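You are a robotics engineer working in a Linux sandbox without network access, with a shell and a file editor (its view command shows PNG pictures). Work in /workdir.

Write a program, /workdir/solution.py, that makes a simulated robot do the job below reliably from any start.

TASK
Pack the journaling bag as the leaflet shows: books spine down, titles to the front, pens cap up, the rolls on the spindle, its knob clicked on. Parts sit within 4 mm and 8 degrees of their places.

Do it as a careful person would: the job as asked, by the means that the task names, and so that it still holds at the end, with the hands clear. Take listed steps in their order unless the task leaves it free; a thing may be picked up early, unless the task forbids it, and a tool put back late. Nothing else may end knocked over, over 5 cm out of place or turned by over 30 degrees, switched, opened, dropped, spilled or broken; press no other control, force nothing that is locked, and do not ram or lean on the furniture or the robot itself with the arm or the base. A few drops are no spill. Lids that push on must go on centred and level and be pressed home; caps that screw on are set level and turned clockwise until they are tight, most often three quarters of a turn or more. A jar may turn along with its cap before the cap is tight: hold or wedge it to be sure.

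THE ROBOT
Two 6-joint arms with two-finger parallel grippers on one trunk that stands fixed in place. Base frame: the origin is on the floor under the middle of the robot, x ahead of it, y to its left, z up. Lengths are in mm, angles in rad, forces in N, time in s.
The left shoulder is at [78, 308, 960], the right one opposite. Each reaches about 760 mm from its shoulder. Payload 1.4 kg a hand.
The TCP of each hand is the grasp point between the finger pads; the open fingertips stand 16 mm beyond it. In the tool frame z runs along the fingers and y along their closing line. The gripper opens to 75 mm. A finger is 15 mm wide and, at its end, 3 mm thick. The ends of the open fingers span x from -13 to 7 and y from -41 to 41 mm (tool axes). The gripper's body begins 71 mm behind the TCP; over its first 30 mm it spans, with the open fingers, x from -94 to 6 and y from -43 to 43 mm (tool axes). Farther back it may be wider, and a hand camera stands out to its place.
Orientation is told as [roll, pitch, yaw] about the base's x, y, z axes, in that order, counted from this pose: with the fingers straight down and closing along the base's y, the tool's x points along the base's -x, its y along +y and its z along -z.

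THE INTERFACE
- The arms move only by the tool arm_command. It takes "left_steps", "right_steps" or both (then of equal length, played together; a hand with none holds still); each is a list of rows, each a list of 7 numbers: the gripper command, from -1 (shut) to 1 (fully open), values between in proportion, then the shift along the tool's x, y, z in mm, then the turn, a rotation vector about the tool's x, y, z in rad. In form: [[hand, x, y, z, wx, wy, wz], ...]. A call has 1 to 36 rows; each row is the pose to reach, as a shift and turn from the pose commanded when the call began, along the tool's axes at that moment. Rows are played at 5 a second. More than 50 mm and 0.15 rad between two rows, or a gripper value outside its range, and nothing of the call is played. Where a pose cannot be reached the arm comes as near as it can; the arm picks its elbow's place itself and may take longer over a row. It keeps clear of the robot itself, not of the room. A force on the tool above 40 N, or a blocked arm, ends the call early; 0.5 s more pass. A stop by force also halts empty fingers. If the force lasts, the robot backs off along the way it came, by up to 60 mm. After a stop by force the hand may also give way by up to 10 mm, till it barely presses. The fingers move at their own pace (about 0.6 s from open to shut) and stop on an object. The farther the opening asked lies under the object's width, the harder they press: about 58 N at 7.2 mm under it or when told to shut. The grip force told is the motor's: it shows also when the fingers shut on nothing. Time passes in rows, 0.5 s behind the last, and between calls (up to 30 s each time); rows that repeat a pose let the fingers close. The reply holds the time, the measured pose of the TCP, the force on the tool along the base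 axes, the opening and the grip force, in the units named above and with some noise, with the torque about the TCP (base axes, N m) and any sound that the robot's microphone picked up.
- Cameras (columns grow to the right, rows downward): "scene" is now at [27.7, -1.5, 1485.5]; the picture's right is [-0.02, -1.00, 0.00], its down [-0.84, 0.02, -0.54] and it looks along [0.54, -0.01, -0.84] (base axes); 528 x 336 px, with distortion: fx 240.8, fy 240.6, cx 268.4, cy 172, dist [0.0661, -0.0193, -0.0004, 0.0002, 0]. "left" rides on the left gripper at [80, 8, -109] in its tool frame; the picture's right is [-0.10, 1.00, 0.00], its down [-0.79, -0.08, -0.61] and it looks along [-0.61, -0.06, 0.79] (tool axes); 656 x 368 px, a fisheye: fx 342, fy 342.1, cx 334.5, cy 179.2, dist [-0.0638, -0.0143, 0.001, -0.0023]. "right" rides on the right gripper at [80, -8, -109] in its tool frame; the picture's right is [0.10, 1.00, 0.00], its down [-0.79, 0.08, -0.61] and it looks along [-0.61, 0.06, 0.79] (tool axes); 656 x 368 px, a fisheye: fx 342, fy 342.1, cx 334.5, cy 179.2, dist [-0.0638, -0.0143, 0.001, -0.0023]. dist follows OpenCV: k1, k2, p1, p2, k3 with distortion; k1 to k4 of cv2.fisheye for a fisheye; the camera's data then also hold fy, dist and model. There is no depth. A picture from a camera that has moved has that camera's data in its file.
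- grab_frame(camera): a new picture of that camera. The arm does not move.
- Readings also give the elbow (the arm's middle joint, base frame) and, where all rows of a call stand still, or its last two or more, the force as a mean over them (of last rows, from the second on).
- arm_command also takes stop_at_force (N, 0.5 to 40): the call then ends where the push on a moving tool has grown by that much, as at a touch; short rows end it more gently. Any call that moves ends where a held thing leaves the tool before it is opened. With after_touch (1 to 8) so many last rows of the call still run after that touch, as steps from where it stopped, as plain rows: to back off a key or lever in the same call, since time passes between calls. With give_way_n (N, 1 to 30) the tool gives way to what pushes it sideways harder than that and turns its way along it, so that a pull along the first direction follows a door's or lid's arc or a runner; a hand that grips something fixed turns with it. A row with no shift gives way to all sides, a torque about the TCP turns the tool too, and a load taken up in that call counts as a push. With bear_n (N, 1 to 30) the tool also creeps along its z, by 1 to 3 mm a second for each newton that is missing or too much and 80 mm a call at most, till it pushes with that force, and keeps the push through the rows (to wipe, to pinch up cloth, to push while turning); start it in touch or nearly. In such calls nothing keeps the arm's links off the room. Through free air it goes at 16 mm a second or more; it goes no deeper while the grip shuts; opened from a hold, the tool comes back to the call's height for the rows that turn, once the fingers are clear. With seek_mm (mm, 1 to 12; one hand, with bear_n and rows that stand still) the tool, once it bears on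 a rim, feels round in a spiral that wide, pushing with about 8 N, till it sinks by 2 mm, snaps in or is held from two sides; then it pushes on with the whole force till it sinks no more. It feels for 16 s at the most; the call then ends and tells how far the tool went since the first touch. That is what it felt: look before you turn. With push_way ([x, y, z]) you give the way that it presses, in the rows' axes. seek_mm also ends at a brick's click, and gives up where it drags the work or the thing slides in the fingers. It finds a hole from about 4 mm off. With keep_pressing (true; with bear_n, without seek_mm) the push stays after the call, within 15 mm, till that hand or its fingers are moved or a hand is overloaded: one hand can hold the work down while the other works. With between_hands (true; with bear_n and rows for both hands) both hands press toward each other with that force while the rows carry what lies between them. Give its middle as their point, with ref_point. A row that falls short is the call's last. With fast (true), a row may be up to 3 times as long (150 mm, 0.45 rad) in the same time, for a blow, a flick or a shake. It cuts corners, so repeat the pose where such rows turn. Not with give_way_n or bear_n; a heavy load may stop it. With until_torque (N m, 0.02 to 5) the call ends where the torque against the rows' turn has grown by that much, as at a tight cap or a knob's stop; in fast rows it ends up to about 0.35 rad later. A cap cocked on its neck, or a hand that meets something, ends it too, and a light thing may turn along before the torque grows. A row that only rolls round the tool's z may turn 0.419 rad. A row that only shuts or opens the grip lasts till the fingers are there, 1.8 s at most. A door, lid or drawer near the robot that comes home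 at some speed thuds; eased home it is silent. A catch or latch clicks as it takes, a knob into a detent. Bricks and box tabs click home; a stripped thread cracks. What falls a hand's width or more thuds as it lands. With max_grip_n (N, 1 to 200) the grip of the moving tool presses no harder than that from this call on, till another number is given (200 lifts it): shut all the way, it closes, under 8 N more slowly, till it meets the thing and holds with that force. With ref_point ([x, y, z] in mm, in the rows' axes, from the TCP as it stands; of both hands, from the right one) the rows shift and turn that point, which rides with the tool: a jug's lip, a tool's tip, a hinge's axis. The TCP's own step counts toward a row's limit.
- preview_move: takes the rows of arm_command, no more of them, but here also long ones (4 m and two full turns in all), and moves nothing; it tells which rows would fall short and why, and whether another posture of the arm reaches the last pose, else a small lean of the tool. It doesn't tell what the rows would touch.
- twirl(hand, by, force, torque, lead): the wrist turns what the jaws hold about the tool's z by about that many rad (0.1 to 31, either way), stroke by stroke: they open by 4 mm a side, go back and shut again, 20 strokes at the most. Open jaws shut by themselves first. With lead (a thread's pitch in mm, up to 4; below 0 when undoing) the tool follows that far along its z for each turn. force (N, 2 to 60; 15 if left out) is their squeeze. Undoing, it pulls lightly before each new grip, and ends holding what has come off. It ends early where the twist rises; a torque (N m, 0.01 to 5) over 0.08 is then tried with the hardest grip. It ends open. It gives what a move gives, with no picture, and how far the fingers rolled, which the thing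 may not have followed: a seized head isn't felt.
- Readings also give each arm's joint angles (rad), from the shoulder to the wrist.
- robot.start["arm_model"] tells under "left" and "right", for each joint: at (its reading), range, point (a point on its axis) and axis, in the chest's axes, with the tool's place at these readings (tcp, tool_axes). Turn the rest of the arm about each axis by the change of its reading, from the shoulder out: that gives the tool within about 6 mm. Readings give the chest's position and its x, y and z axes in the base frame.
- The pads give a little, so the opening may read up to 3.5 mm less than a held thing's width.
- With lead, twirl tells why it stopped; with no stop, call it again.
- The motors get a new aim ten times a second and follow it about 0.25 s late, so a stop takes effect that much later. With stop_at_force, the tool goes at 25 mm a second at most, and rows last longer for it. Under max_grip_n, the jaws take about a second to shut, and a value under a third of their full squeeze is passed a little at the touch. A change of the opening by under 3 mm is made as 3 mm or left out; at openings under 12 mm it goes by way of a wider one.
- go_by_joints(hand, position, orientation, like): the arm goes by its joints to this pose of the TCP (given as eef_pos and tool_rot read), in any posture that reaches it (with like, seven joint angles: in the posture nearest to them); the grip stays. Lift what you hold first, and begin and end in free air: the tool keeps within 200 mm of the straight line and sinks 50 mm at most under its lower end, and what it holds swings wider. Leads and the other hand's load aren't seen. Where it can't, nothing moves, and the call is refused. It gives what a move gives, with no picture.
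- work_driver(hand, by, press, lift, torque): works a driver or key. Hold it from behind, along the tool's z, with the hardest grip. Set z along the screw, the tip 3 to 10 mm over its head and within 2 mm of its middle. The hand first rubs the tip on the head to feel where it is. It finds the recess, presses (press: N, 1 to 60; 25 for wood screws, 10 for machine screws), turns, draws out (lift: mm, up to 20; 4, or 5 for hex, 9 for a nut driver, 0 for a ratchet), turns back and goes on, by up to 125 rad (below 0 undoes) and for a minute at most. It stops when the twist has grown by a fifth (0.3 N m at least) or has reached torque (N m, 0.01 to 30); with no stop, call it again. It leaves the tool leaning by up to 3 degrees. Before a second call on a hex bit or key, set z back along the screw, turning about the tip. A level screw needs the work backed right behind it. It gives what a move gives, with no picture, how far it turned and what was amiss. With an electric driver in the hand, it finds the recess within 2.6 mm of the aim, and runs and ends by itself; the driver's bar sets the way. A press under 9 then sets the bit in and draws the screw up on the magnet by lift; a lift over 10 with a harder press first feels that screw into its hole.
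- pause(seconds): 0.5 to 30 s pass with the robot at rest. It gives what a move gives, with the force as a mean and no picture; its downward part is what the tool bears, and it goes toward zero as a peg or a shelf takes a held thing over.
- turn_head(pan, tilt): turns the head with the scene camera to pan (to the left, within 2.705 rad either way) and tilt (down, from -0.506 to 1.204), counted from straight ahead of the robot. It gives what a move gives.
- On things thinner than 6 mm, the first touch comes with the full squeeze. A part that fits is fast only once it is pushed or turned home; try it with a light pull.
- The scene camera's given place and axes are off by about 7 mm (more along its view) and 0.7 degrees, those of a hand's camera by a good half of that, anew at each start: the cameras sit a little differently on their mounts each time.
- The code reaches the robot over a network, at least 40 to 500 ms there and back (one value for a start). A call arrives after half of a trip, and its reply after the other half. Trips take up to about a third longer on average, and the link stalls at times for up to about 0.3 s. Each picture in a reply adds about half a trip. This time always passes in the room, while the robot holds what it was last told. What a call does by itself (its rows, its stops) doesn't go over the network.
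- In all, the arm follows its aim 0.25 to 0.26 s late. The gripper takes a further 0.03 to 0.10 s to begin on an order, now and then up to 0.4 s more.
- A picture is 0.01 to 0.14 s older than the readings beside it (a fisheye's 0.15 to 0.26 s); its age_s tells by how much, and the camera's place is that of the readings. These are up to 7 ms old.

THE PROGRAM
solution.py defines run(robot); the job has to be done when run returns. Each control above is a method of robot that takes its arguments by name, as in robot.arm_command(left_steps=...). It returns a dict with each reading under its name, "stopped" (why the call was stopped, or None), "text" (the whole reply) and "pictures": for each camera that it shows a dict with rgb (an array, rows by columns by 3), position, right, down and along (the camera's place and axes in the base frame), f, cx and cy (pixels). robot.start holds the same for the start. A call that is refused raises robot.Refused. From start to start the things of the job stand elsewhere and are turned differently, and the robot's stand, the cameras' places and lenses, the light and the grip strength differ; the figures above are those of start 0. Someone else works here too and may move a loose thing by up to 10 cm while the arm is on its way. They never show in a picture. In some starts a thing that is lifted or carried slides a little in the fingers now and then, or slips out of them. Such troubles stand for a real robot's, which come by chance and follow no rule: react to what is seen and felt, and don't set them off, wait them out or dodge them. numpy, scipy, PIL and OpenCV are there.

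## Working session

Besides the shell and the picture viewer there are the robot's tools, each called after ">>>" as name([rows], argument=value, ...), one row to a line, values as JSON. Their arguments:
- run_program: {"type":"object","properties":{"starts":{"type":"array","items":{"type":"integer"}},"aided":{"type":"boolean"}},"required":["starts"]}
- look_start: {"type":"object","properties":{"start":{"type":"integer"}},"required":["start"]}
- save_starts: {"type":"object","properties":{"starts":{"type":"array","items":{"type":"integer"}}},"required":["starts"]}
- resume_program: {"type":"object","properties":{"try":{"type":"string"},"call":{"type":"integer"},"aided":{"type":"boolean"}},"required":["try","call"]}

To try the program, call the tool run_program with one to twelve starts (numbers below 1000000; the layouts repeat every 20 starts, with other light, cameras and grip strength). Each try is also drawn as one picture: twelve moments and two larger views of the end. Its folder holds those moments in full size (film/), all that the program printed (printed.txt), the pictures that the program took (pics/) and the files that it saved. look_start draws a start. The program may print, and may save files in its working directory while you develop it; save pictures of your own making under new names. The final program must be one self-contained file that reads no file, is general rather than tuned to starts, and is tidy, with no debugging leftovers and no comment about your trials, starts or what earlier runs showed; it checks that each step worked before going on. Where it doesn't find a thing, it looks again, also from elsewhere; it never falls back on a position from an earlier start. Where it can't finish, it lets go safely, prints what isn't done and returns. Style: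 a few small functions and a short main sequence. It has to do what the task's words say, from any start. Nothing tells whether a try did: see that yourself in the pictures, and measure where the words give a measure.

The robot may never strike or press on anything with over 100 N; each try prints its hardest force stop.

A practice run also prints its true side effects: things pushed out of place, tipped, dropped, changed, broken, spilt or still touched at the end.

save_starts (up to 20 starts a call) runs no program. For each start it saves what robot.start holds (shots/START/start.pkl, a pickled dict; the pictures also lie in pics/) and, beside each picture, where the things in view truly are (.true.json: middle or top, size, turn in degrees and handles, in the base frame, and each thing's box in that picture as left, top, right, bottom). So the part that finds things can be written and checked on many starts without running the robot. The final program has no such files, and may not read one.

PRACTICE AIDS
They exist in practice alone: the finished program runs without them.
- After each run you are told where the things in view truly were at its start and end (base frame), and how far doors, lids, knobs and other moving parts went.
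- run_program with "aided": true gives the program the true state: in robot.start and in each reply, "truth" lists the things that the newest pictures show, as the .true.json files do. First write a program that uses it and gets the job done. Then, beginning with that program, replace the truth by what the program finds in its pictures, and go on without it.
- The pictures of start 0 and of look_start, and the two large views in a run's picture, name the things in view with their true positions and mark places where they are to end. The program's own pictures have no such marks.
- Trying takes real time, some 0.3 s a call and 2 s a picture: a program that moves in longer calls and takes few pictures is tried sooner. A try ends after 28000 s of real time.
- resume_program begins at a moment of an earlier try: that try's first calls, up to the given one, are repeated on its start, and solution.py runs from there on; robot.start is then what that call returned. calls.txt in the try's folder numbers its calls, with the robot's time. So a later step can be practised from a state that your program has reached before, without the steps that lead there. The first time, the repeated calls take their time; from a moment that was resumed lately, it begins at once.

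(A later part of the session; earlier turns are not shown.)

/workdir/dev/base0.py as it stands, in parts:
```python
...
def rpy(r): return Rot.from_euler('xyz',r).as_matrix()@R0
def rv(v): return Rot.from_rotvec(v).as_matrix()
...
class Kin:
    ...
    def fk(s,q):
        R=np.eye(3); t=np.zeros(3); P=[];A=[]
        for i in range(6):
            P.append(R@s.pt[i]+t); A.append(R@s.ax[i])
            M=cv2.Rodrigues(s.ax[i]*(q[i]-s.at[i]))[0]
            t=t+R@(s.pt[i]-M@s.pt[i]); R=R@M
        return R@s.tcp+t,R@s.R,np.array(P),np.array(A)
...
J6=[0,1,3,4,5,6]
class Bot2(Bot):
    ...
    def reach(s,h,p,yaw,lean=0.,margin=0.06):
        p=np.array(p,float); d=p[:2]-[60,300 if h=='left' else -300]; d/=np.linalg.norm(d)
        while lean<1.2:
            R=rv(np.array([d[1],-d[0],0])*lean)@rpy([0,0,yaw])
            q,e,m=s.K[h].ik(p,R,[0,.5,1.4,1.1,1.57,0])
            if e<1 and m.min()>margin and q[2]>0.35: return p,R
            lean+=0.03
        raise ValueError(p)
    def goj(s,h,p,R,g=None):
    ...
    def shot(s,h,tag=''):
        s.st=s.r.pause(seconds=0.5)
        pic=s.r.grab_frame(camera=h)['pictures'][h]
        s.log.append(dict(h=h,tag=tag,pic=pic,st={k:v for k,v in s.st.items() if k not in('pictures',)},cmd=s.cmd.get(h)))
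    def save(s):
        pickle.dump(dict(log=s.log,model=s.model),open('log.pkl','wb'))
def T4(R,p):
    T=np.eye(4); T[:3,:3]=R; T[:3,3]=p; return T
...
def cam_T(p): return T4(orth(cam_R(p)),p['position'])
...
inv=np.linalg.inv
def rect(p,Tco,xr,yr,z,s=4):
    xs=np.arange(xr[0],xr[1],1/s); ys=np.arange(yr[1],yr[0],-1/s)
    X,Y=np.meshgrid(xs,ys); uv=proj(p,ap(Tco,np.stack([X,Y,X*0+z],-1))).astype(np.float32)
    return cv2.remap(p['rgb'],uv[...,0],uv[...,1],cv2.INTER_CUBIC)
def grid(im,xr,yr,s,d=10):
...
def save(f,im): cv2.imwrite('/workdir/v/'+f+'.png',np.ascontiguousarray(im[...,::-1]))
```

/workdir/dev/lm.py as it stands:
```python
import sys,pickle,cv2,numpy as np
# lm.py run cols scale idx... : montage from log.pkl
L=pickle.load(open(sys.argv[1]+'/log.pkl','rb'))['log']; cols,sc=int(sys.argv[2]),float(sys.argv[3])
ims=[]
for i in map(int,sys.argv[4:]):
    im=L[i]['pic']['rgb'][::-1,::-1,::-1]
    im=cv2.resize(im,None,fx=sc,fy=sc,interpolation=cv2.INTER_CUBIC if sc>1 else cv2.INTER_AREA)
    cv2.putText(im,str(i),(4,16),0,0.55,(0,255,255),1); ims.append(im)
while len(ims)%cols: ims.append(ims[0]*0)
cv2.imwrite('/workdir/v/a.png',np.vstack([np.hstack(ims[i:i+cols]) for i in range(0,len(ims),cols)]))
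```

```bash
cd /workdir/dev; cat > t.py <<'EOF'
from base0 import *
np.set_printoptions(suppress=True,linewidth=170)
O=pickle.load(open('../runs/006_start5/out.pkl','rb'))
D=pickle.load(open('../runs/005_start5/log.pkl','rb')); K=Kin(D['model']['right'],np.array([0,0,960.]))
q0=O[0][1]
f=lambda v:' '.join('%5.1f'%x for x in v)
for tag,q,qm,t,F,cp,ca in O:
    e=K.fk(qm)[0]-K.fk(q)[0]
    if tag=='step': print(f((qm-q0)*1000),'| lag',f((q-qm)*1000))
    elif tag!='plain': print(tag,'lag',f((q-qm)*1000),'| mm',f(e), *(['F',f(F)] if tag in('line','pause') else []))
print(O[5][5:],O[-9][5:],np.diff([o[3] for o in O[:5]]))
EOF
python3 t.py
```

```text
  6.4 -14.5  15.1  -9.1  -5.8   8.4 | lag  -6.4  14.5 -15.1   9.1   5.8  -8.4
  6.1  -8.8  11.0  -1.3  -2.7   8.0 | lag  -4.6  11.8  -8.0   3.8   5.2  -5.5
  6.9  -6.2   7.1  -1.7  -1.8   8.9 | lag  -3.9  12.2  -1.1   6.7   6.8  -3.9
  7.1  -3.9   8.3   3.2  -0.5   7.1 | lag  -2.6  12.9   0.7   4.3   8.0   0.4
  7.5  -4.3  10.6   2.2   1.3   7.5 | lag  -1.5  16.3   1.4   7.8   8.7   2.5
  9.9   8.7  10.8  13.2   7.1   7.7 | lag  -2.4   6.3   4.2  -0.7   5.4   4.8
 11.7  10.3  15.6  21.7   9.4  13.3 | lag  -2.7   7.7   2.4  -6.7   5.6   1.7
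  8.4  11.4  20.0  17.5  12.0  15.0 | lag   2.1   9.6   1.0   0.0   5.5   2.5
 12.1  20.9  13.4  31.2  13.5  16.5 | lag  -0.1   3.1  10.6 -11.2   6.5   3.5
 11.7  20.0  19.3  25.2  14.0  16.1 | lag   1.8   7.0   7.7  -2.7   8.5   6.4
 12.6  19.8  20.4  26.7  18.4  17.0 | lag   2.4  10.2   9.6  -1.7   6.6   8.0
 12.4  20.9  19.3  28.4  17.5  16.8 | lag   1.1   6.1   7.7  -5.9   5.0   5.7
 11.9  20.1  19.7  24.3  17.6  16.4 | lag   0.1   3.9   4.3  -4.3   2.4   3.6
 10.8  22.0  13.8  26.5  16.3  15.3 | lag  -0.3  -1.0   7.2  -9.0   1.2   2.2
  9.9  19.4  18.8  13.5  17.3  16.6 | lag  -0.9  -1.4  -0.8   1.5  -2.3  -1.6
  8.8  19.3  14.3  14.5  16.9  15.5 | lag  -1.3  -4.3   0.7  -2.0  -4.4  -3.0
  8.9  20.8  11.7  17.4  16.0  15.5 | lag  -2.9  -8.8   0.3  -7.4  -6.0  -5.5
  7.7  17.6   8.4   9.3  14.5  11.6 | lag  -3.2  -8.6   0.6  -1.8  -7.0  -4.1
  6.1  19.4   5.7  11.7  10.5  11.0 | lag  -3.1 -13.4   0.3  -6.7  -5.5  -6.0
  6.7  18.1   1.2   9.8  11.1   6.6 | lag  -5.2 -15.1   1.8  -7.3  -8.6  -4.1
  6.3  16.3  -2.7   7.4  10.7   6.3 | lag  -6.3 -16.3   2.7  -7.4 -10.7  -6.3
  4.6  15.6  -2.5   5.7   4.0   5.5 | lag  -6.1 -18.6  -0.5  -8.2  -6.5  -8.0
  2.3  13.5  -5.4   0.8  -2.2  -2.7 | lag  -5.3 -19.5  -0.6  -5.8  -2.8  -2.3
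  2.9  12.0  -4.6   0.7   0.5  -2.1 | lag  -7.4 -21.0  -4.4  -8.2  -8.0  -5.4
 -0.0   6.7  -7.4  -5.1  -2.7  -4.0 | lag  -6.0 -18.7  -4.6  -4.9  -7.3  -6.0
 -2.6   3.9 -10.7  -6.5  -9.1  -4.6 | lag  -4.9 -18.9  -4.3  -6.0  -3.4  -7.9
 -2.0  -0.3 -26.3 -10.4  -7.7  -9.2 | lag  -7.0 -17.7   8.3  -4.6  -7.3  -5.8
 -4.4  -0.9 -30.4 -10.6 -11.0 -11.6 | lag  -6.1 -20.1   9.4  -6.9  -6.5  -5.9
 -5.3  -1.8 -29.2 -11.7 -12.7 -10.5 | lag  -6.7 -22.2   5.2  -8.3  -7.3  -9.5
 -9.1 -12.7 -28.3 -21.3 -16.9 -16.6 | lag  -4.4 -14.3   1.3  -1.2  -5.6  -5.9
-11.0 -13.6 -27.9 -21.6 -18.9 -18.4 | lag  -4.0 -16.4  -2.1  -3.4  -6.1  -6.6
-11.0 -13.6 -27.9 -21.6 -18.9 -18.4 | lag  -4.0 -16.4  -2.1  -3.4  -6.1  -6.6
-10.0 -13.9 -31.2 -15.3 -17.8 -17.5 | lag  -3.5 -13.1   4.2  -7.2  -4.7  -5.0
 -9.8 -14.4 -30.8 -11.7 -17.3 -17.2 | lag  -2.2  -9.6   6.8  -8.3  -2.7  -2.8
 -8.9 -14.2 -29.0 -11.1 -16.3 -16.2 | lag  -1.6  -6.8   8.0  -6.4  -1.2  -1.3
 -9.7 -12.7 -21.5 -16.0 -17.2 -17.0 | lag   0.7  -5.3   3.5   1.0   2.2   2.0
 -7.1 -11.9 -23.2  -7.1 -16.5 -16.3 | lag  -0.4  -3.1   8.2  -5.4   4.0   3.8
 -6.2 -12.2 -22.6  -7.4 -16.4 -13.4 | lag   0.2   0.2  10.6  -2.6   6.4   3.4
 -5.5 -13.0 -17.0  -8.3 -10.4 -12.7 | lag   1.0   4.0   8.0   0.8   2.9   5.2
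 -6.4 -14.2 -10.4  -7.8 -12.1 -11.5 | lag   3.4   8.2   4.4   2.8   7.1   6.5
 -4.0 -13.4  -7.7  -3.4  -7.0 -11.1 | lag   2.5  10.4   4.7   0.9   4.5   8.6
 -4.7 -12.4  -7.3   1.0  -6.4  -4.8 | lag   4.7  12.4   7.3  -1.0   6.4   4.8
dith6 lag  -3.4  -2.5   1.1  -3.2  -2.4  -1.7 | mm  -1.0   0.7  -0.7
dith6 lag  -2.7  -1.7  -5.5  -0.1  -1.1  -0.7 | mm  -1.6   0.2  -1.8
dith6 lag   0.1  -5.6  -9.5   6.9  -1.0  -1.7 | mm  -0.4  -0.4  -4.5
dith6 lag  -1.1   0.2   0.6  -2.6   1.2   2.4 | mm  -0.8   0.3   0.3
dith6 lag  -0.8  -1.5   0.6  -0.7  -1.1  -0.3 | mm  -0.1   0.1  -0.4
dith6 lag  -2.9  -3.7  -5.8   0.6  -1.5   0.4 | mm  -1.6   0.2  -2.8
dith10 lag  -1.2   1.3  -4.3  -0.8  -0.9   1.3 | mm  -1.2  -0.3  -0.4
dith10 lag   0.4  -6.7   0.7  -1.6   1.1   0.1 | mm  -0.3  -0.1  -2.3
dith10 lag  -2.5  -0.8   4.2  -4.0   0.9   0.9 | mm  -0.5   1.0   0.7
dith10 lag   1.8  -2.3  -2.3  -1.2   1.3  -1.3 | mm  -0.5  -0.7  -1.3
dith10 lag  -1.0  -0.5  -3.5  -0.6   0.2  -1.8 | mm  -1.0   0.1  -1.0
dith10 lag  -2.9  -3.7   2.2  -0.9  -1.7   0.8 | mm  -0.3   0.8  -1.0
dith16 lag  -3.8  -4.0   2.1  -0.2  -3.3  -0.5 | mm  -0.3   1.0  -1.2
dith16 lag  -1.2  -2.3   0.4  -1.8   0.2  -2.0 | mm  -0.6   0.4  -0.7
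dith16 lag  -2.0  -3.0   3.5  -2.6  -0.7   1.6 | mm  -0.3   0.6  -0.3
dith16 lag  -0.6  -2.3   0.4   0.0   1.3  -2.0 | mm  -0.2   0.5  -0.8
dith16 lag  -1.8  -2.7   5.9  -3.7  -0.5   2.2 | mm   0.0   0.6   0.3
dith16 lag  -0.1  -2.8   3.4  -3.4  -0.4  -1.3 | mm  -0.1  -0.0  -0.3
slowdith lag  -0.6  -4.5   8.0  -5.7   0.8  -2.1 | mm   0.1   0.6   0.2
slowdith lag  -0.8  -1.5  -2.4   0.0   1.5   1.7 | mm  -0.8   0.2  -1.1
slowdith lag   0.5  -2.5   0.9  -4.3   1.4  -0.4 | mm  -0.8  -0.3  -0.5
slowdith lag  -3.3  -5.0   2.0  -3.1  -1.9   1.1 | mm  -0.9   0.7  -1.5
slowdith lag  -3.2  -4.8  -2.8   1.3  -0.6   1.7 | mm  -1.0   0.8  -2.5
slowdith lag  -3.1  -7.0   0.3   1.5  -1.6  -1.1 | mm  -0.3   1.0  -2.8
line lag  -6.4   0.6  -2.5  -2.9  -5.4   5.6 | mm  -2.0   0.7  -0.3 F  -0.2   0.0   0.3
line lag  -5.8  -0.8   6.1  -5.6  -5.4   6.2 | mm  -0.8   1.0   1.1 F   1.8   0.7   0.8
line lag  -5.3  -1.2   4.0  -5.0  -4.5   6.7 | mm  -1.0   0.8   0.5 F   1.2   0.6   0.6
line lag  -6.0  -2.6  10.6  -7.4  -5.8   6.0 | mm  -0.2   1.3   1.4 F   1.7   0.5   1.1
line lag  -5.7  -2.2   9.4  -6.7  -5.8   5.3 | mm  -0.2   1.2   1.3 F   1.4   1.9   0.2
line lag  -5.0   0.2  10.1  -7.1  -4.9   5.0 | mm   0.1   1.2   2.4 F   1.1   0.9   0.2
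line lag  -5.0   1.2   0.7  -2.3  -5.4   6.0 | mm  -0.9   0.6   0.6 F   0.8   0.3   0.9
line lag  -5.6   1.2   5.7  -6.4  -5.8   5.4 | mm  -0.7   0.9   1.8 F   2.4   1.0   0.3
line lag  -5.5   4.6   6.5  -6.5  -6.7   4.5 | mm  -0.2   1.0   3.3 F   1.2   0.6  -0.2
line lag  -5.5   6.8   0.8  -6.2  -4.0   5.5 | mm  -1.5   0.8   3.0 F  -1.6  -0.5   0.2
line lag  -5.1   8.2   6.9  -6.9  -6.2   4.8 | mm   0.2   1.1   4.8 F   0.3   1.3   0.8
line lag  -5.4  11.5   8.3  -7.2  -6.1   4.6 | mm   0.7   1.5   6.4 F   0.3   0.6   0.7
line lag  -5.0  14.0   2.0  -5.2  -5.3   6.0 | mm  -0.1   1.0   6.0 F   0.2   0.4   0.8
line lag  -4.3  16.8   1.0  -2.6  -5.2   4.7 | mm   0.6   1.1   6.8 F  -0.5  -0.1   0.9
line lag  -4.7  15.0   8.1  -5.6  -5.2   4.4 | mm   1.6   1.8   7.7 F   1.3   1.1   2.6
line lag  -4.7  10.6  -3.5   8.1  -5.2   4.3 | mm   1.2   1.6   3.0 F   0.2   0.0  -0.1
line lag  -4.2   6.1  -8.8   4.1  -4.0   4.8 | mm  -1.4   0.3   0.3 F  -3.6  -1.9  -0.6
line lag  -3.8   3.4  -8.1   6.1  -4.0   5.2 | mm  -0.9   0.3  -0.7 F  -2.0  -1.6   0.0
line lag  -3.8   0.1  -9.7   7.4  -4.5   5.2 | mm  -1.2   0.1  -2.4 F  -1.6  -1.6  -0.9
line lag  -3.9  -1.1 -15.4   8.0  -5.9   5.1 | mm  -2.4  -0.7  -4.1 F  -2.8  -1.3  -1.4
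line lag  -3.9  -3.2 -15.3  10.0  -5.9   5.1 | mm  -2.0  -0.5  -5.0 F  -1.9   0.1  -0.9
line lag  -3.8  -7.7 -10.3   7.7  -5.0   5.2 | mm  -1.6  -0.2  -5.6 F  -1.0  -0.1   0.1
pause lag  -3.9  -6.3 -11.4   9.3  -5.9   5.1 | mm  -1.4  -0.2  -5.4 F  -1.9  -0.6  -0.8
pause lag  -3.7  -7.2  -9.6   8.3  -5.9   5.3 | mm  -1.2  -0.2  -5.3 F  -0.2  -0.9  -1.0
pause lag  -3.6  -7.5  -8.2   7.2  -5.9   5.4 | mm  -1.1  -0.2  -5.1 F  -0.8   0.4   0.9
([-0.0, 0.2, 959.8], [[1.0, 0.0, 0.0], [0.0, 1.0, 0.0], [0.0, 0.0, 1.0]]) ([-0.0, 0.2, 959.8], [[1.0, 0.0, 0.0], [0.0, 1.0, 0.0], [0.0, 0.0, 1.0]]) [1. 1. 1. 1.]
```

```bash
cd /workdir
cat dev/base0.py > solution.py; cat >> solution.py <<'EOF'
def run(robot):
    b=Bot2(robot)
    T={t['name']:t for t in robot.start['truth']}
    def look(h,p,yaw,lean=0.,tag='',g=None):
        try: b.goj(h,*b.reach(h,p,yaw,lean),g); b.shot(h,tag)
        except ValueError: print('skip',p)
    look('left',[250,450,980],0,0,'park')
    look('right',[350,-200,980],0,0,'up')
    for n,z in [('correction roller',855),('peg stamp',850),('small ink pad',850)]:
        c=np.array(T[n]['centre']); 
        for yaw in (-1.3,-0.4,0.5,1.6):
            look('right',[c[0],c[1],960],yaw,0,n)
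            if n!='small ink pad' or 1: look('right',[c[0],c[1],z],yaw,0,n)
            b.goj('right',*b.reach('right',[c[0],c[1],960],yaw))
    for p,yaw in [([400,-330,940],0),([450,-330,945],0),([440,-330,945],1.3),([450,-300,945],-1.2)]: look('right',p,yaw,0,'block')
    for g in (1,.5,0,-.5,-.8,-1): look('right',[300,-700+200,980],0,0,'fingers',g)
    for p,yaw in [([400,400,900],0),([400,400,830],0),([330,400,830],0),([380,420,830],1.2),([380,210,930],0),([330,210,900],0),([410,210,920],-1.5),([410,210,920],1.5),([410,160,920],-1.5)]: look('left',p,yaw,0,'left')
    for g in (1,.5,0,-.5,-.8,-1): look('left',[400,100,940],0,0,'fingers',g)
    b.goj('left',np.array([400,160,990.]),rpy([0,0,0]),1)
    b.goj('right',np.array([380,-130,1030.]),rpy([0.75,0,0])@rv([0,0,0])*1 if 0 else rpy([0,-0.8,1.57]),1); b.shot('right','other'); b.shot('left','other')
    b.goj('left',np.array([400,160,990.]),rpy([0,0,-1.57]),1); b.shot('right','other')
    b.goj('left',np.array([400,160,990.]),rpy([0,0,1.1]),1); b.shot('right','other')
    b.save()
EOF
```

```text
(no output)
```

>>> run_program(starts=[13], aided=true)

```text
start 13: the program crashed; ended at 51 s after 34 calls; force stops 0; side effects: none; picture: runs/007_start13/film.png
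truly, at the start (base frame, mm): journaling bag middle [465.0, -49.0, 805.0], turned -97.0 degrees; ticket album middle [353.0, 205.0, 796.0], turned -88.0 degrees; pocket diary middle [391.0, 207.0, 802.0], turned -88.0 degrees; sketchbook middle [429.0, 208.0, 808.0], turned -88.0 degrees; travel journal middle [467.0, 209.0, 816.0], turned -88.0 degrees; felt pen middle [453.0, -322.0, 823.0], turned -87.0 degrees; felt pen middle [496.0, -267.0, 823.0], turned -87.0 degrees; felt pen middle [411.0, -377.0, 823.0], turned -87.0 degrees; felt pen middle [499.0, -319.0, 823.0], turned -87.0 degrees; felt pen middle [456.0, -374.0, 823.0], turned -87.0 degrees; short ruler middle [454.0, -270.0, 831.0], turned -87.0 degrees; paste stick middle [407.0, -325.0, 810.0], turned -87.0 degrees; sleeved eraser middle [358.0, -276.0, 798.0], turned -87.0 degrees; correction roller middle [291.0, -153.0, 786.0], turned -30.0 degrees; peg stamp middle [295.0, -6.0, 780.0], turned -155.0 degrees; small ink pad middle [293.0, -314.0, 777.0], turned 65.0 degrees
truly, at the end (base frame, mm): journaling bag middle [465.0, -49.0, 805.0], turned -97.0 degrees; ticket album middle [353.0, 205.0, 796.0], turned -88.0 degrees; pocket diary middle [391.0, 207.0, 802.0], turned -88.0 degrees; sketchbook middle [429.0, 208.0, 808.0], turned -88.0 degrees; travel journal middle [467.0, 209.0, 816.0], turned -88.0 degrees; felt pen middle [453.0, -322.0, 823.0], turned -87.0 degrees; felt pen middle [496.0, -267.0, 823.0], turned -87.0 degrees; felt pen middle [411.0, -377.0, 823.0], turned -87.0 degrees; felt pen middle [499.0, -319.0, 823.0], turned -87.0 degrees; felt pen middle [456.0, -374.0, 823.0], turned -87.0 degrees; short ruler middle [454.0, -270.0, 831.0], turned -87.0 degrees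; paste stick middle [407.0, -325.0, 810.0], turned -87.0 degrees; sleeved eraser middle [358.0, -276.0, 798.0], turned -87.0 degrees; correction roller middle [291.0, -153.0, 786.0], turned -30.0 degrees; peg stamp middle [295.0, -6.0, 780.0], turned -155.0 degrees; small ink pad middle [293.0, -314.0, 777.0], turned 65.0 degrees
skip [np.float64(295.0), np.float64(-6.0), 960]
skip [np.float64(295.0), np.float64(-6.0), 850]
Traceback (most recent call last):
  File "solution.py", line 148, in run
    b.goj('right',*b.reach('right',[c[0],c[1],960],yaw))
                   ~~~~~~~^^^^^^^^^^^^^^^^^^^^^^^^^^^^^
  File "solution.py", line 82, in reach
    raise ValueError(p)
ValueError: [295.  -6. 960.]
```

```bash
cd /workdir; python3 - <<'EOF'
s=open('solution.py').read()
s=s.replace("            b.goj('right',*b.reach('right',[c[0],c[1],960],yaw))\n","            b.goj('right',*b.reach('right',[c[0],c[1],950],yaw))\n")
s=s.replace("for yaw in (-1.3,-0.4,0.5,1.6):","az=np.arctan2(c[1]+300,c[0]-60)\n        for yaw in az+np.array([-1.5,-0.5,0.5,1.5]):").replace("            look('right',[c[0],c[1],960],yaw,0,n)\n","            b.goj('right',*b.reach('right',[c[0],c[1],950],yaw))\n")
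s=s.replace("('small ink pad',850)","('small ink pad',870)")
open('solution.py','w').write(s)
EOF
```

```text
(no output)
```

>>> run_program(starts=[13], aided=true)

```text
start 13: the program ran to its end; ended at 252 s after 150 calls; force stops 0; side effects: none; picture: runs/008_start13/film.png
truly, at the start (base frame, mm): journaling bag middle [465.0, -49.0, 805.0], turned -97.0 degrees; ticket album middle [353.0, 205.0, 796.0], turned -88.0 degrees; pocket diary middle [391.0, 207.0, 802.0], turned -88.0 degrees; sketchbook middle [429.0, 208.0, 808.0], turned -88.0 degrees; travel journal middle [467.0, 209.0, 816.0], turned -88.0 degrees; felt pen middle [453.0, -322.0, 823.0], turned -87.0 degrees; felt pen middle [496.0, -267.0, 823.0], turned -87.0 degrees; felt pen middle [411.0, -377.0, 823.0], turned -87.0 degrees; felt pen middle [499.0, -319.0, 823.0], turned -87.0 degrees; felt pen middle [456.0, -374.0, 823.0], turned -87.0 degrees; short ruler middle [454.0, -270.0, 831.0], turned -87.0 degrees; paste stick middle [407.0, -325.0, 810.0], turned -87.0 degrees; sleeved eraser middle [358.0, -276.0, 798.0], turned -87.0 degrees; correction roller middle [291.0, -153.0, 786.0], turned -30.0 degrees; peg stamp middle [295.0, -6.0, 780.0], turned -155.0 degrees; small ink pad middle [293.0, -314.0, 777.0], turned 65.0 degrees
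truly, at the end (base frame, mm): journaling bag middle [467.0, -68.0, 805.0], turned -95.0 degrees; ticket album middle [343.0, 163.0, 796.0], turned -82.0 degrees; pocket diary middle [380.0, 169.0, 802.0], turned -82.0 degrees; sketchbook middle [419.0, 174.0, 808.0], turned -82.0 degrees; travel journal middle [456.0, 180.0, 816.0], turned -82.0 degrees; felt pen middle [453.0, -322.0, 823.0], turned -87.0 degrees; felt pen middle [496.0, -267.0, 823.0], turned -87.0 degrees; felt pen middle [411.0, -377.0, 823.0], turned -87.0 degrees; felt pen middle [499.0, -319.0, 823.0], turned -87.0 degrees; felt pen middle [456.0, -374.0, 823.0], turned -87.0 degrees; short ruler middle [454.0, -270.0, 831.0], turned -87.0 degrees; paste stick middle [407.0, -325.0, 810.0], turned -87.0 degrees; sleeved eraser middle [358.0, -276.0, 798.0], turned -87.0 degrees; correction roller middle [291.0, -153.0, 786.0], turned -30.0 degrees; peg stamp middle [295.0, -6.0, 780.0], turned -155.0 degrees; small ink pad middle [293.0, -314.0, 777.0], turned 65.0 degrees
UNREACH [ 293. -314.  950.] [ 2.34  1.42  1.    0.33  1.54 -2.91]
UNREACH [ 293. -314.  870.] [ 2.34  1.52  0.76  0.67  1.54 -2.91]
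UNREACH [ 293. -314.  950.] [ 2.34  1.42  1.    0.33  1.54 -2.91]
```

```bash
cd /workdir; python3 - <<'EOF'
import pickle,cv2,numpy as np
L=pickle.load(open('runs/008_start13/log.pkl','rb'))['log']
print([(i,l['tag'][:5]) for i,l in enumerate(L)])
ims=[cv2.resize(L[i]['pic']['rgb'][::-1,::-1,::-1][170:368,230:430],None,fx=2,fy=2,interpolation=cv2.INTER_CUBIC) for i in range(2,14)]
cv2.imwrite('v/b.png',np.vstack([np.hstack(ims[i:i+4]) for i in (0,4,8)]))
EOF
python3 dev/lm.py runs/008_start13 3 1 15 20 23 25 26 27 29 30 31 39 41 42
```

```text
[(0, 'park'), (1, 'up'), (2, 'corre'), (3, 'corre'), (4, 'corre'), (5, 'corre'), (6, 'peg s'), (7, 'peg s'), (8, 'peg s'), (9, 'peg s'), (10, 'small'), (11, 'small'), (12, 'small'), (13, 'small'), (14, 'block'), (15, 'block'), (16, 'block'), (17, 'block'), (18, 'finge'), (19, 'finge'), (20, 'finge'), (21, 'finge'), (22, 'finge'), (23, 'finge'), (24, 'left'), (25, 'left'), (26, 'left'), (27, 'left'), (28, 'left'), (29, 'left'), (30, 'left'), (31, 'left'), (32, 'left'), (33, 'finge'), (34, 'finge'), (35, 'finge'), (36, 'finge'), (37, 'finge'), (38, 'finge'), (39, 'other'), (40, 'other'), (41, 'other'), (42, 'other')]
```

View /workdir/v/b.png

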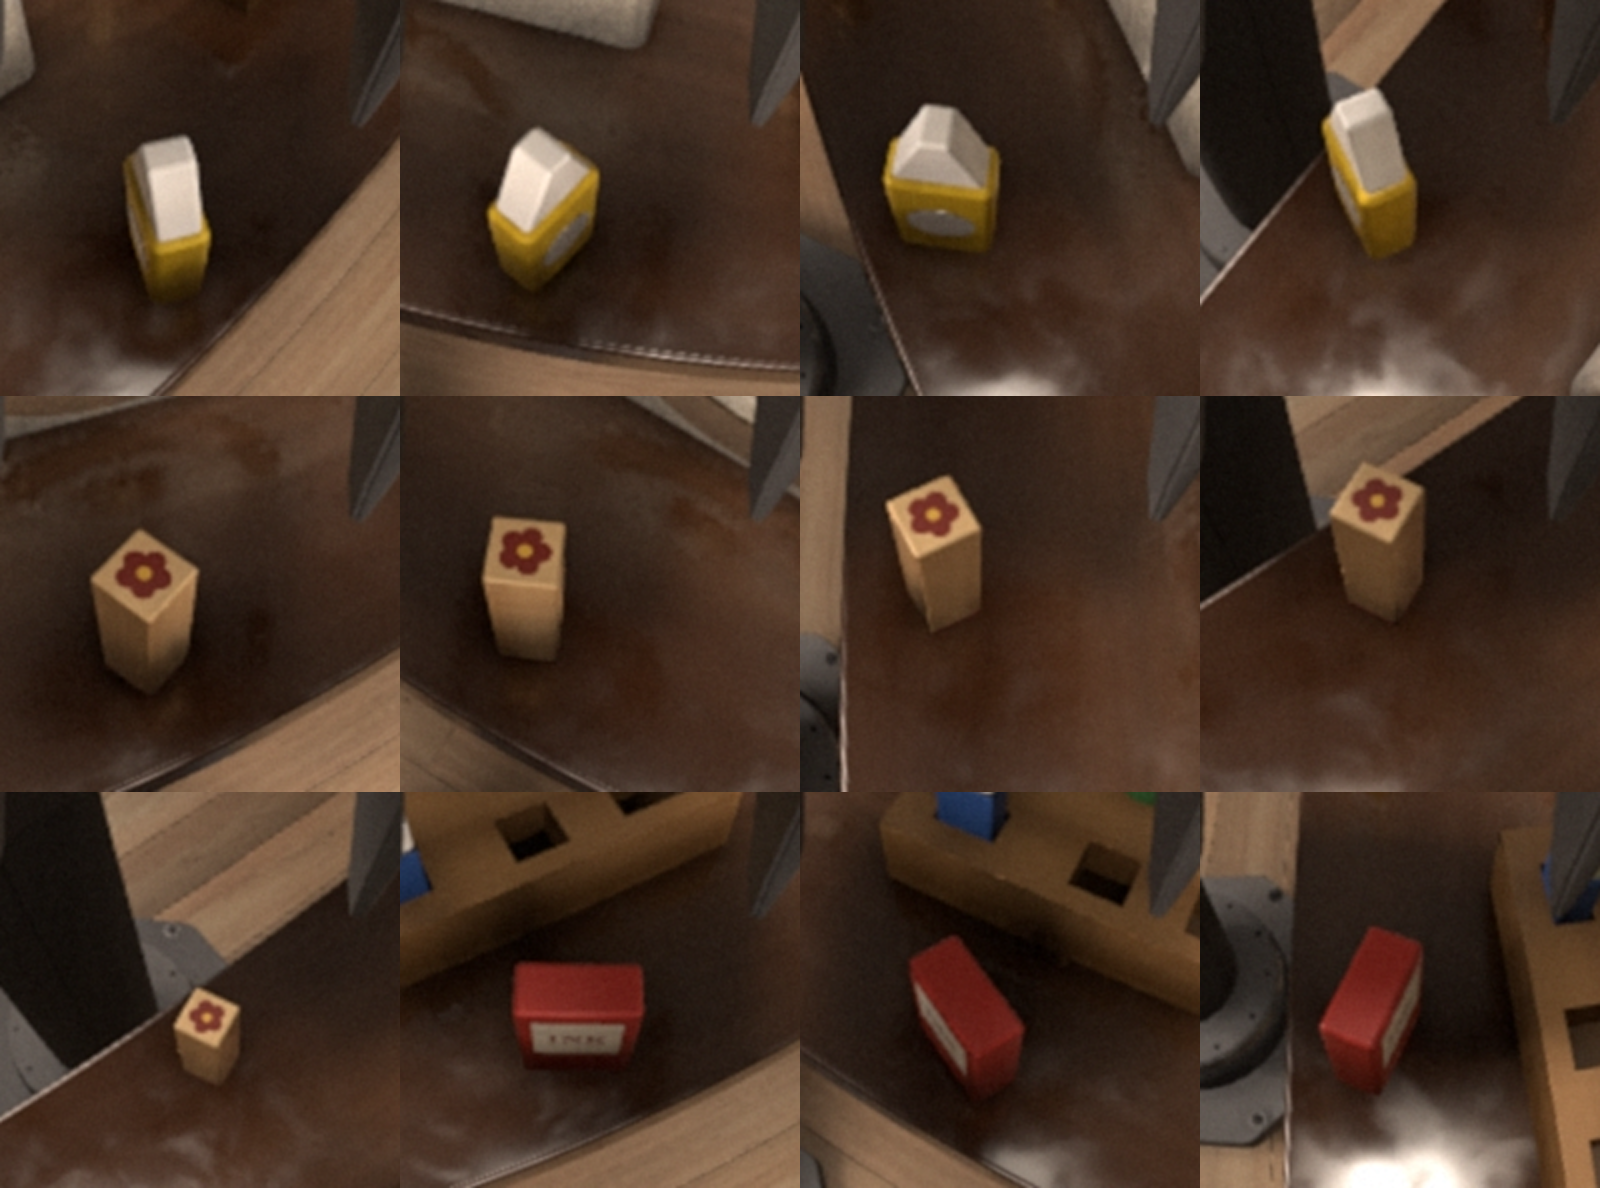

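View /workdir/v/a.png

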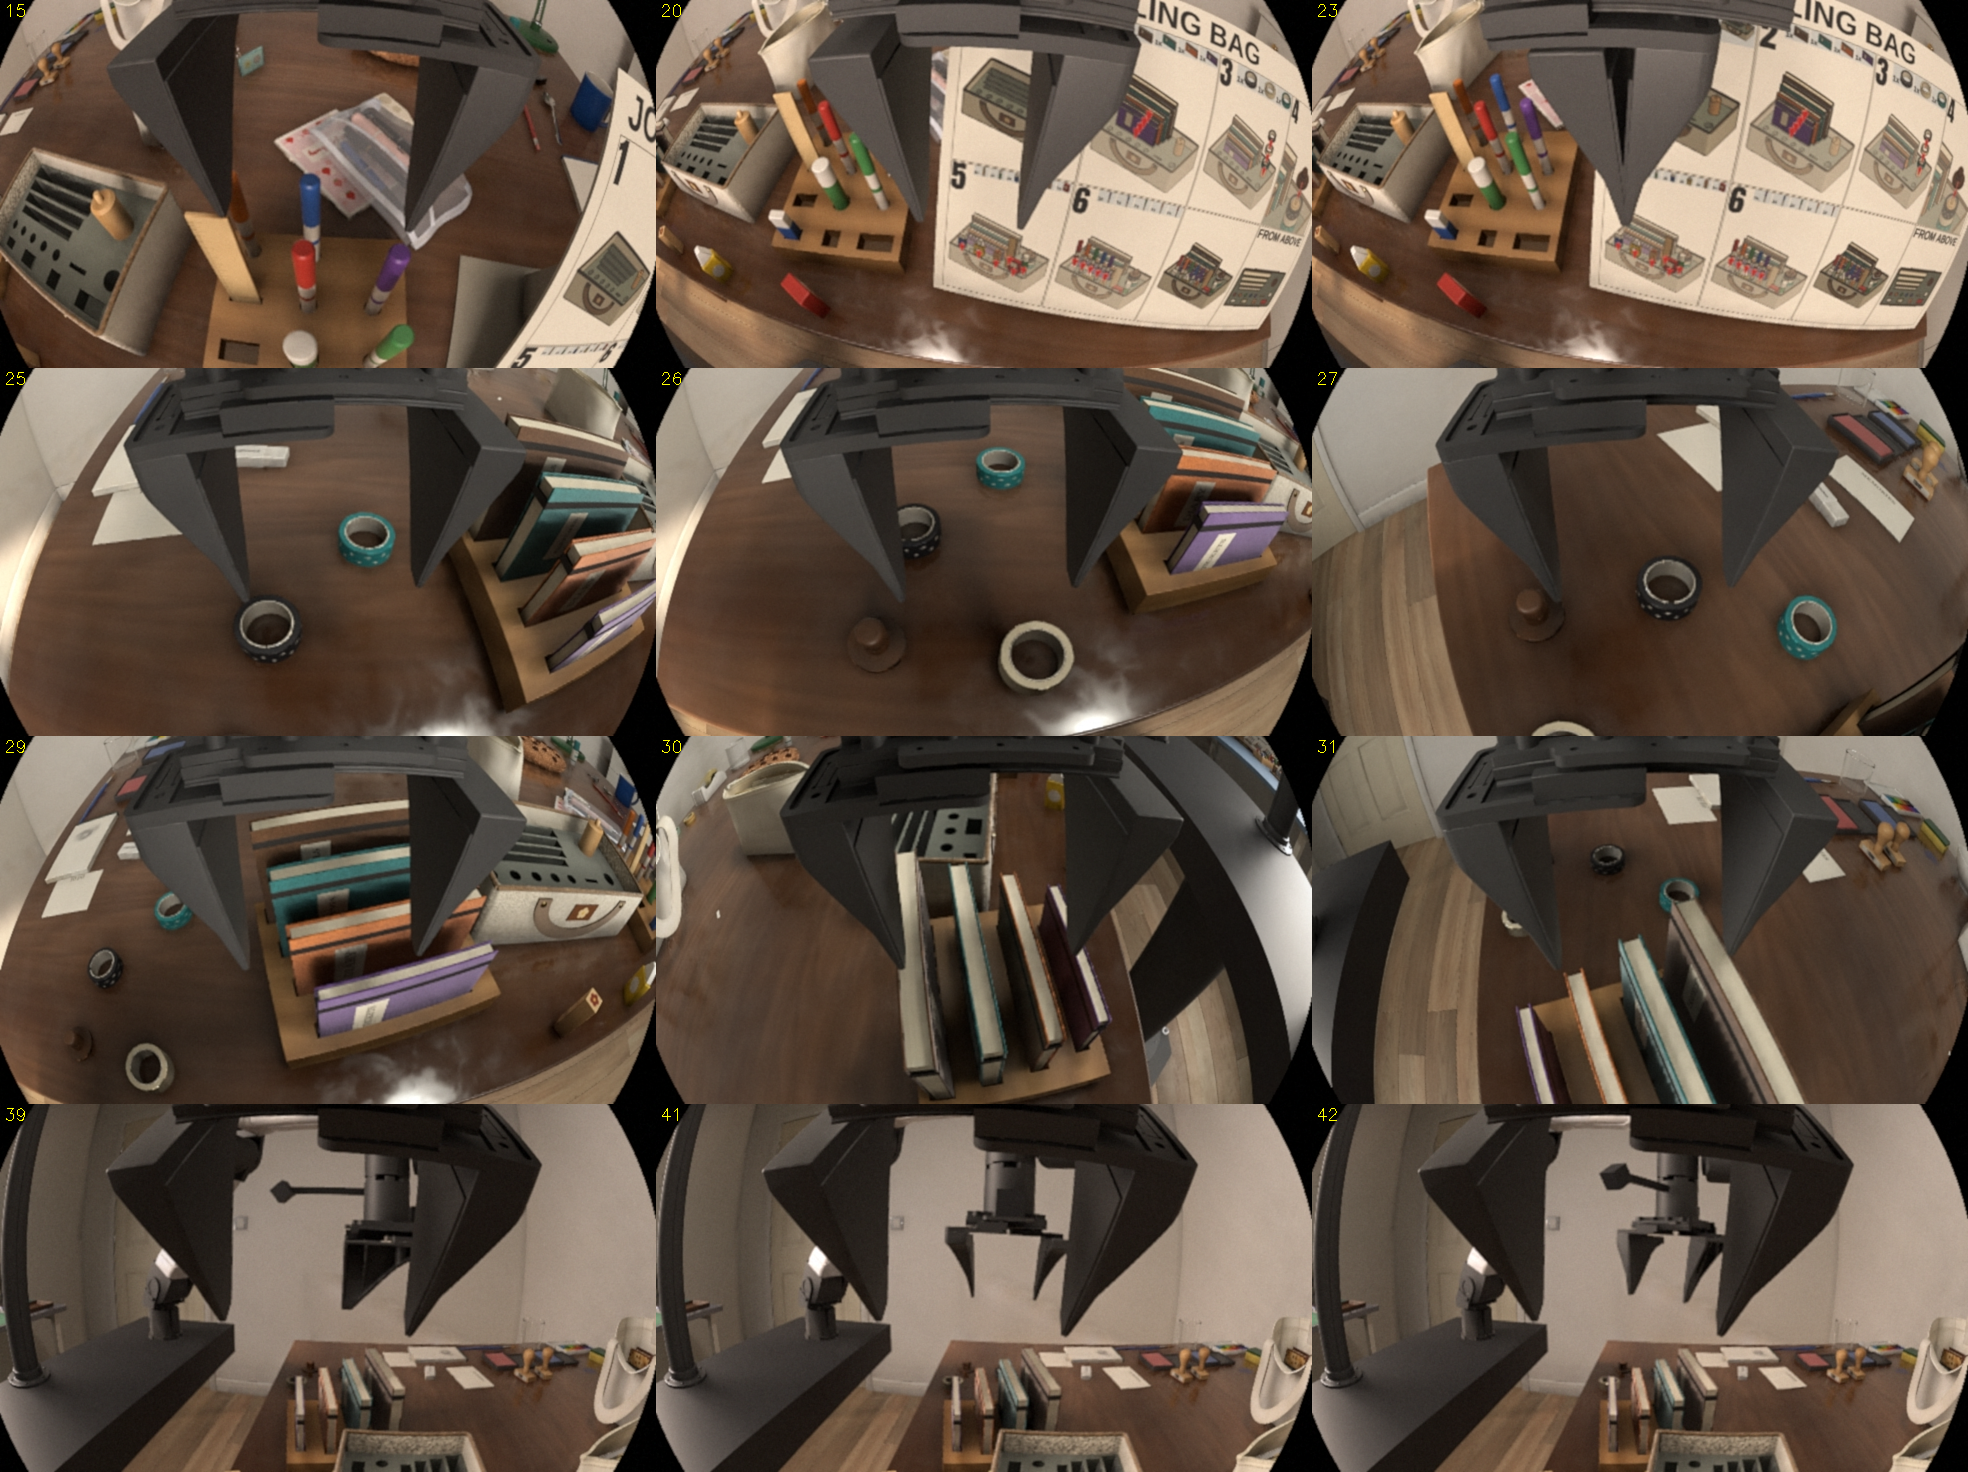

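```bash
cd /workdir/dev; cat > t.py <<'EOF'
from base0 import *
L=pickle.load(open('../runs/008_start13/log.pkl','rb'))['log']
out=[]
for i,A,off in [(39,np.array([[1,0,0],[0,0,-1],[0,1,0.]]).T,0),(41,np.array([[0,1,0],[0,0,-1],[-1,0,0.]]).T,0)]:
    l=L[i]; T=T4(rpy(l['st']['left_tool_rot']),l['st']['left_eef_pos'])
    Tc=inv(cam_T(l['pic']))@T@T4(A,[0,0,0]); print(inv(Tc)[:3,3])
    z=np.sign(inv(Tc)[2,3])*(38 if i==39 else 0)
    im=rect(l['pic'],Tc,(-130,130),(-50,230),z,3); im=(255*(im/255.)**.55).astype(np.uint8)
    out.append(grid(im,(-130,130),(-50,230),3))
save('a',np.hstack(out))
im=np.hstack([L[i]['pic']['rgb'][::-1,::-1][:260,90:560] for i in (18,21)]); im2=np.hstack([L[i]['pic']['rgb'][::-1,::-1][:260,90:560] for i in (33,37)])
save('b',cv2.resize((255*(np.vstack([im,im2])/255.)**.6).astype(np.uint8),None,fx=2,fy=2,interpolation=cv2.INTER_CUBIC))
print([L[i]['st']['right_gripper_width'] for i in range(18,24)],[L[i]['st']['left_gripper_width'] for i in range(33,39)])
EOF
python3 t.py
```

```text
[  13.85863254   68.08663381 -424.21547426]
[-17.87384284  65.32007171 428.23629455]
[74.9, 55.9, 38.0, 19.0, 8.0, 0.0] [74.9, 55.9, 38.0, 19.0, 8.0, 0.0]
```

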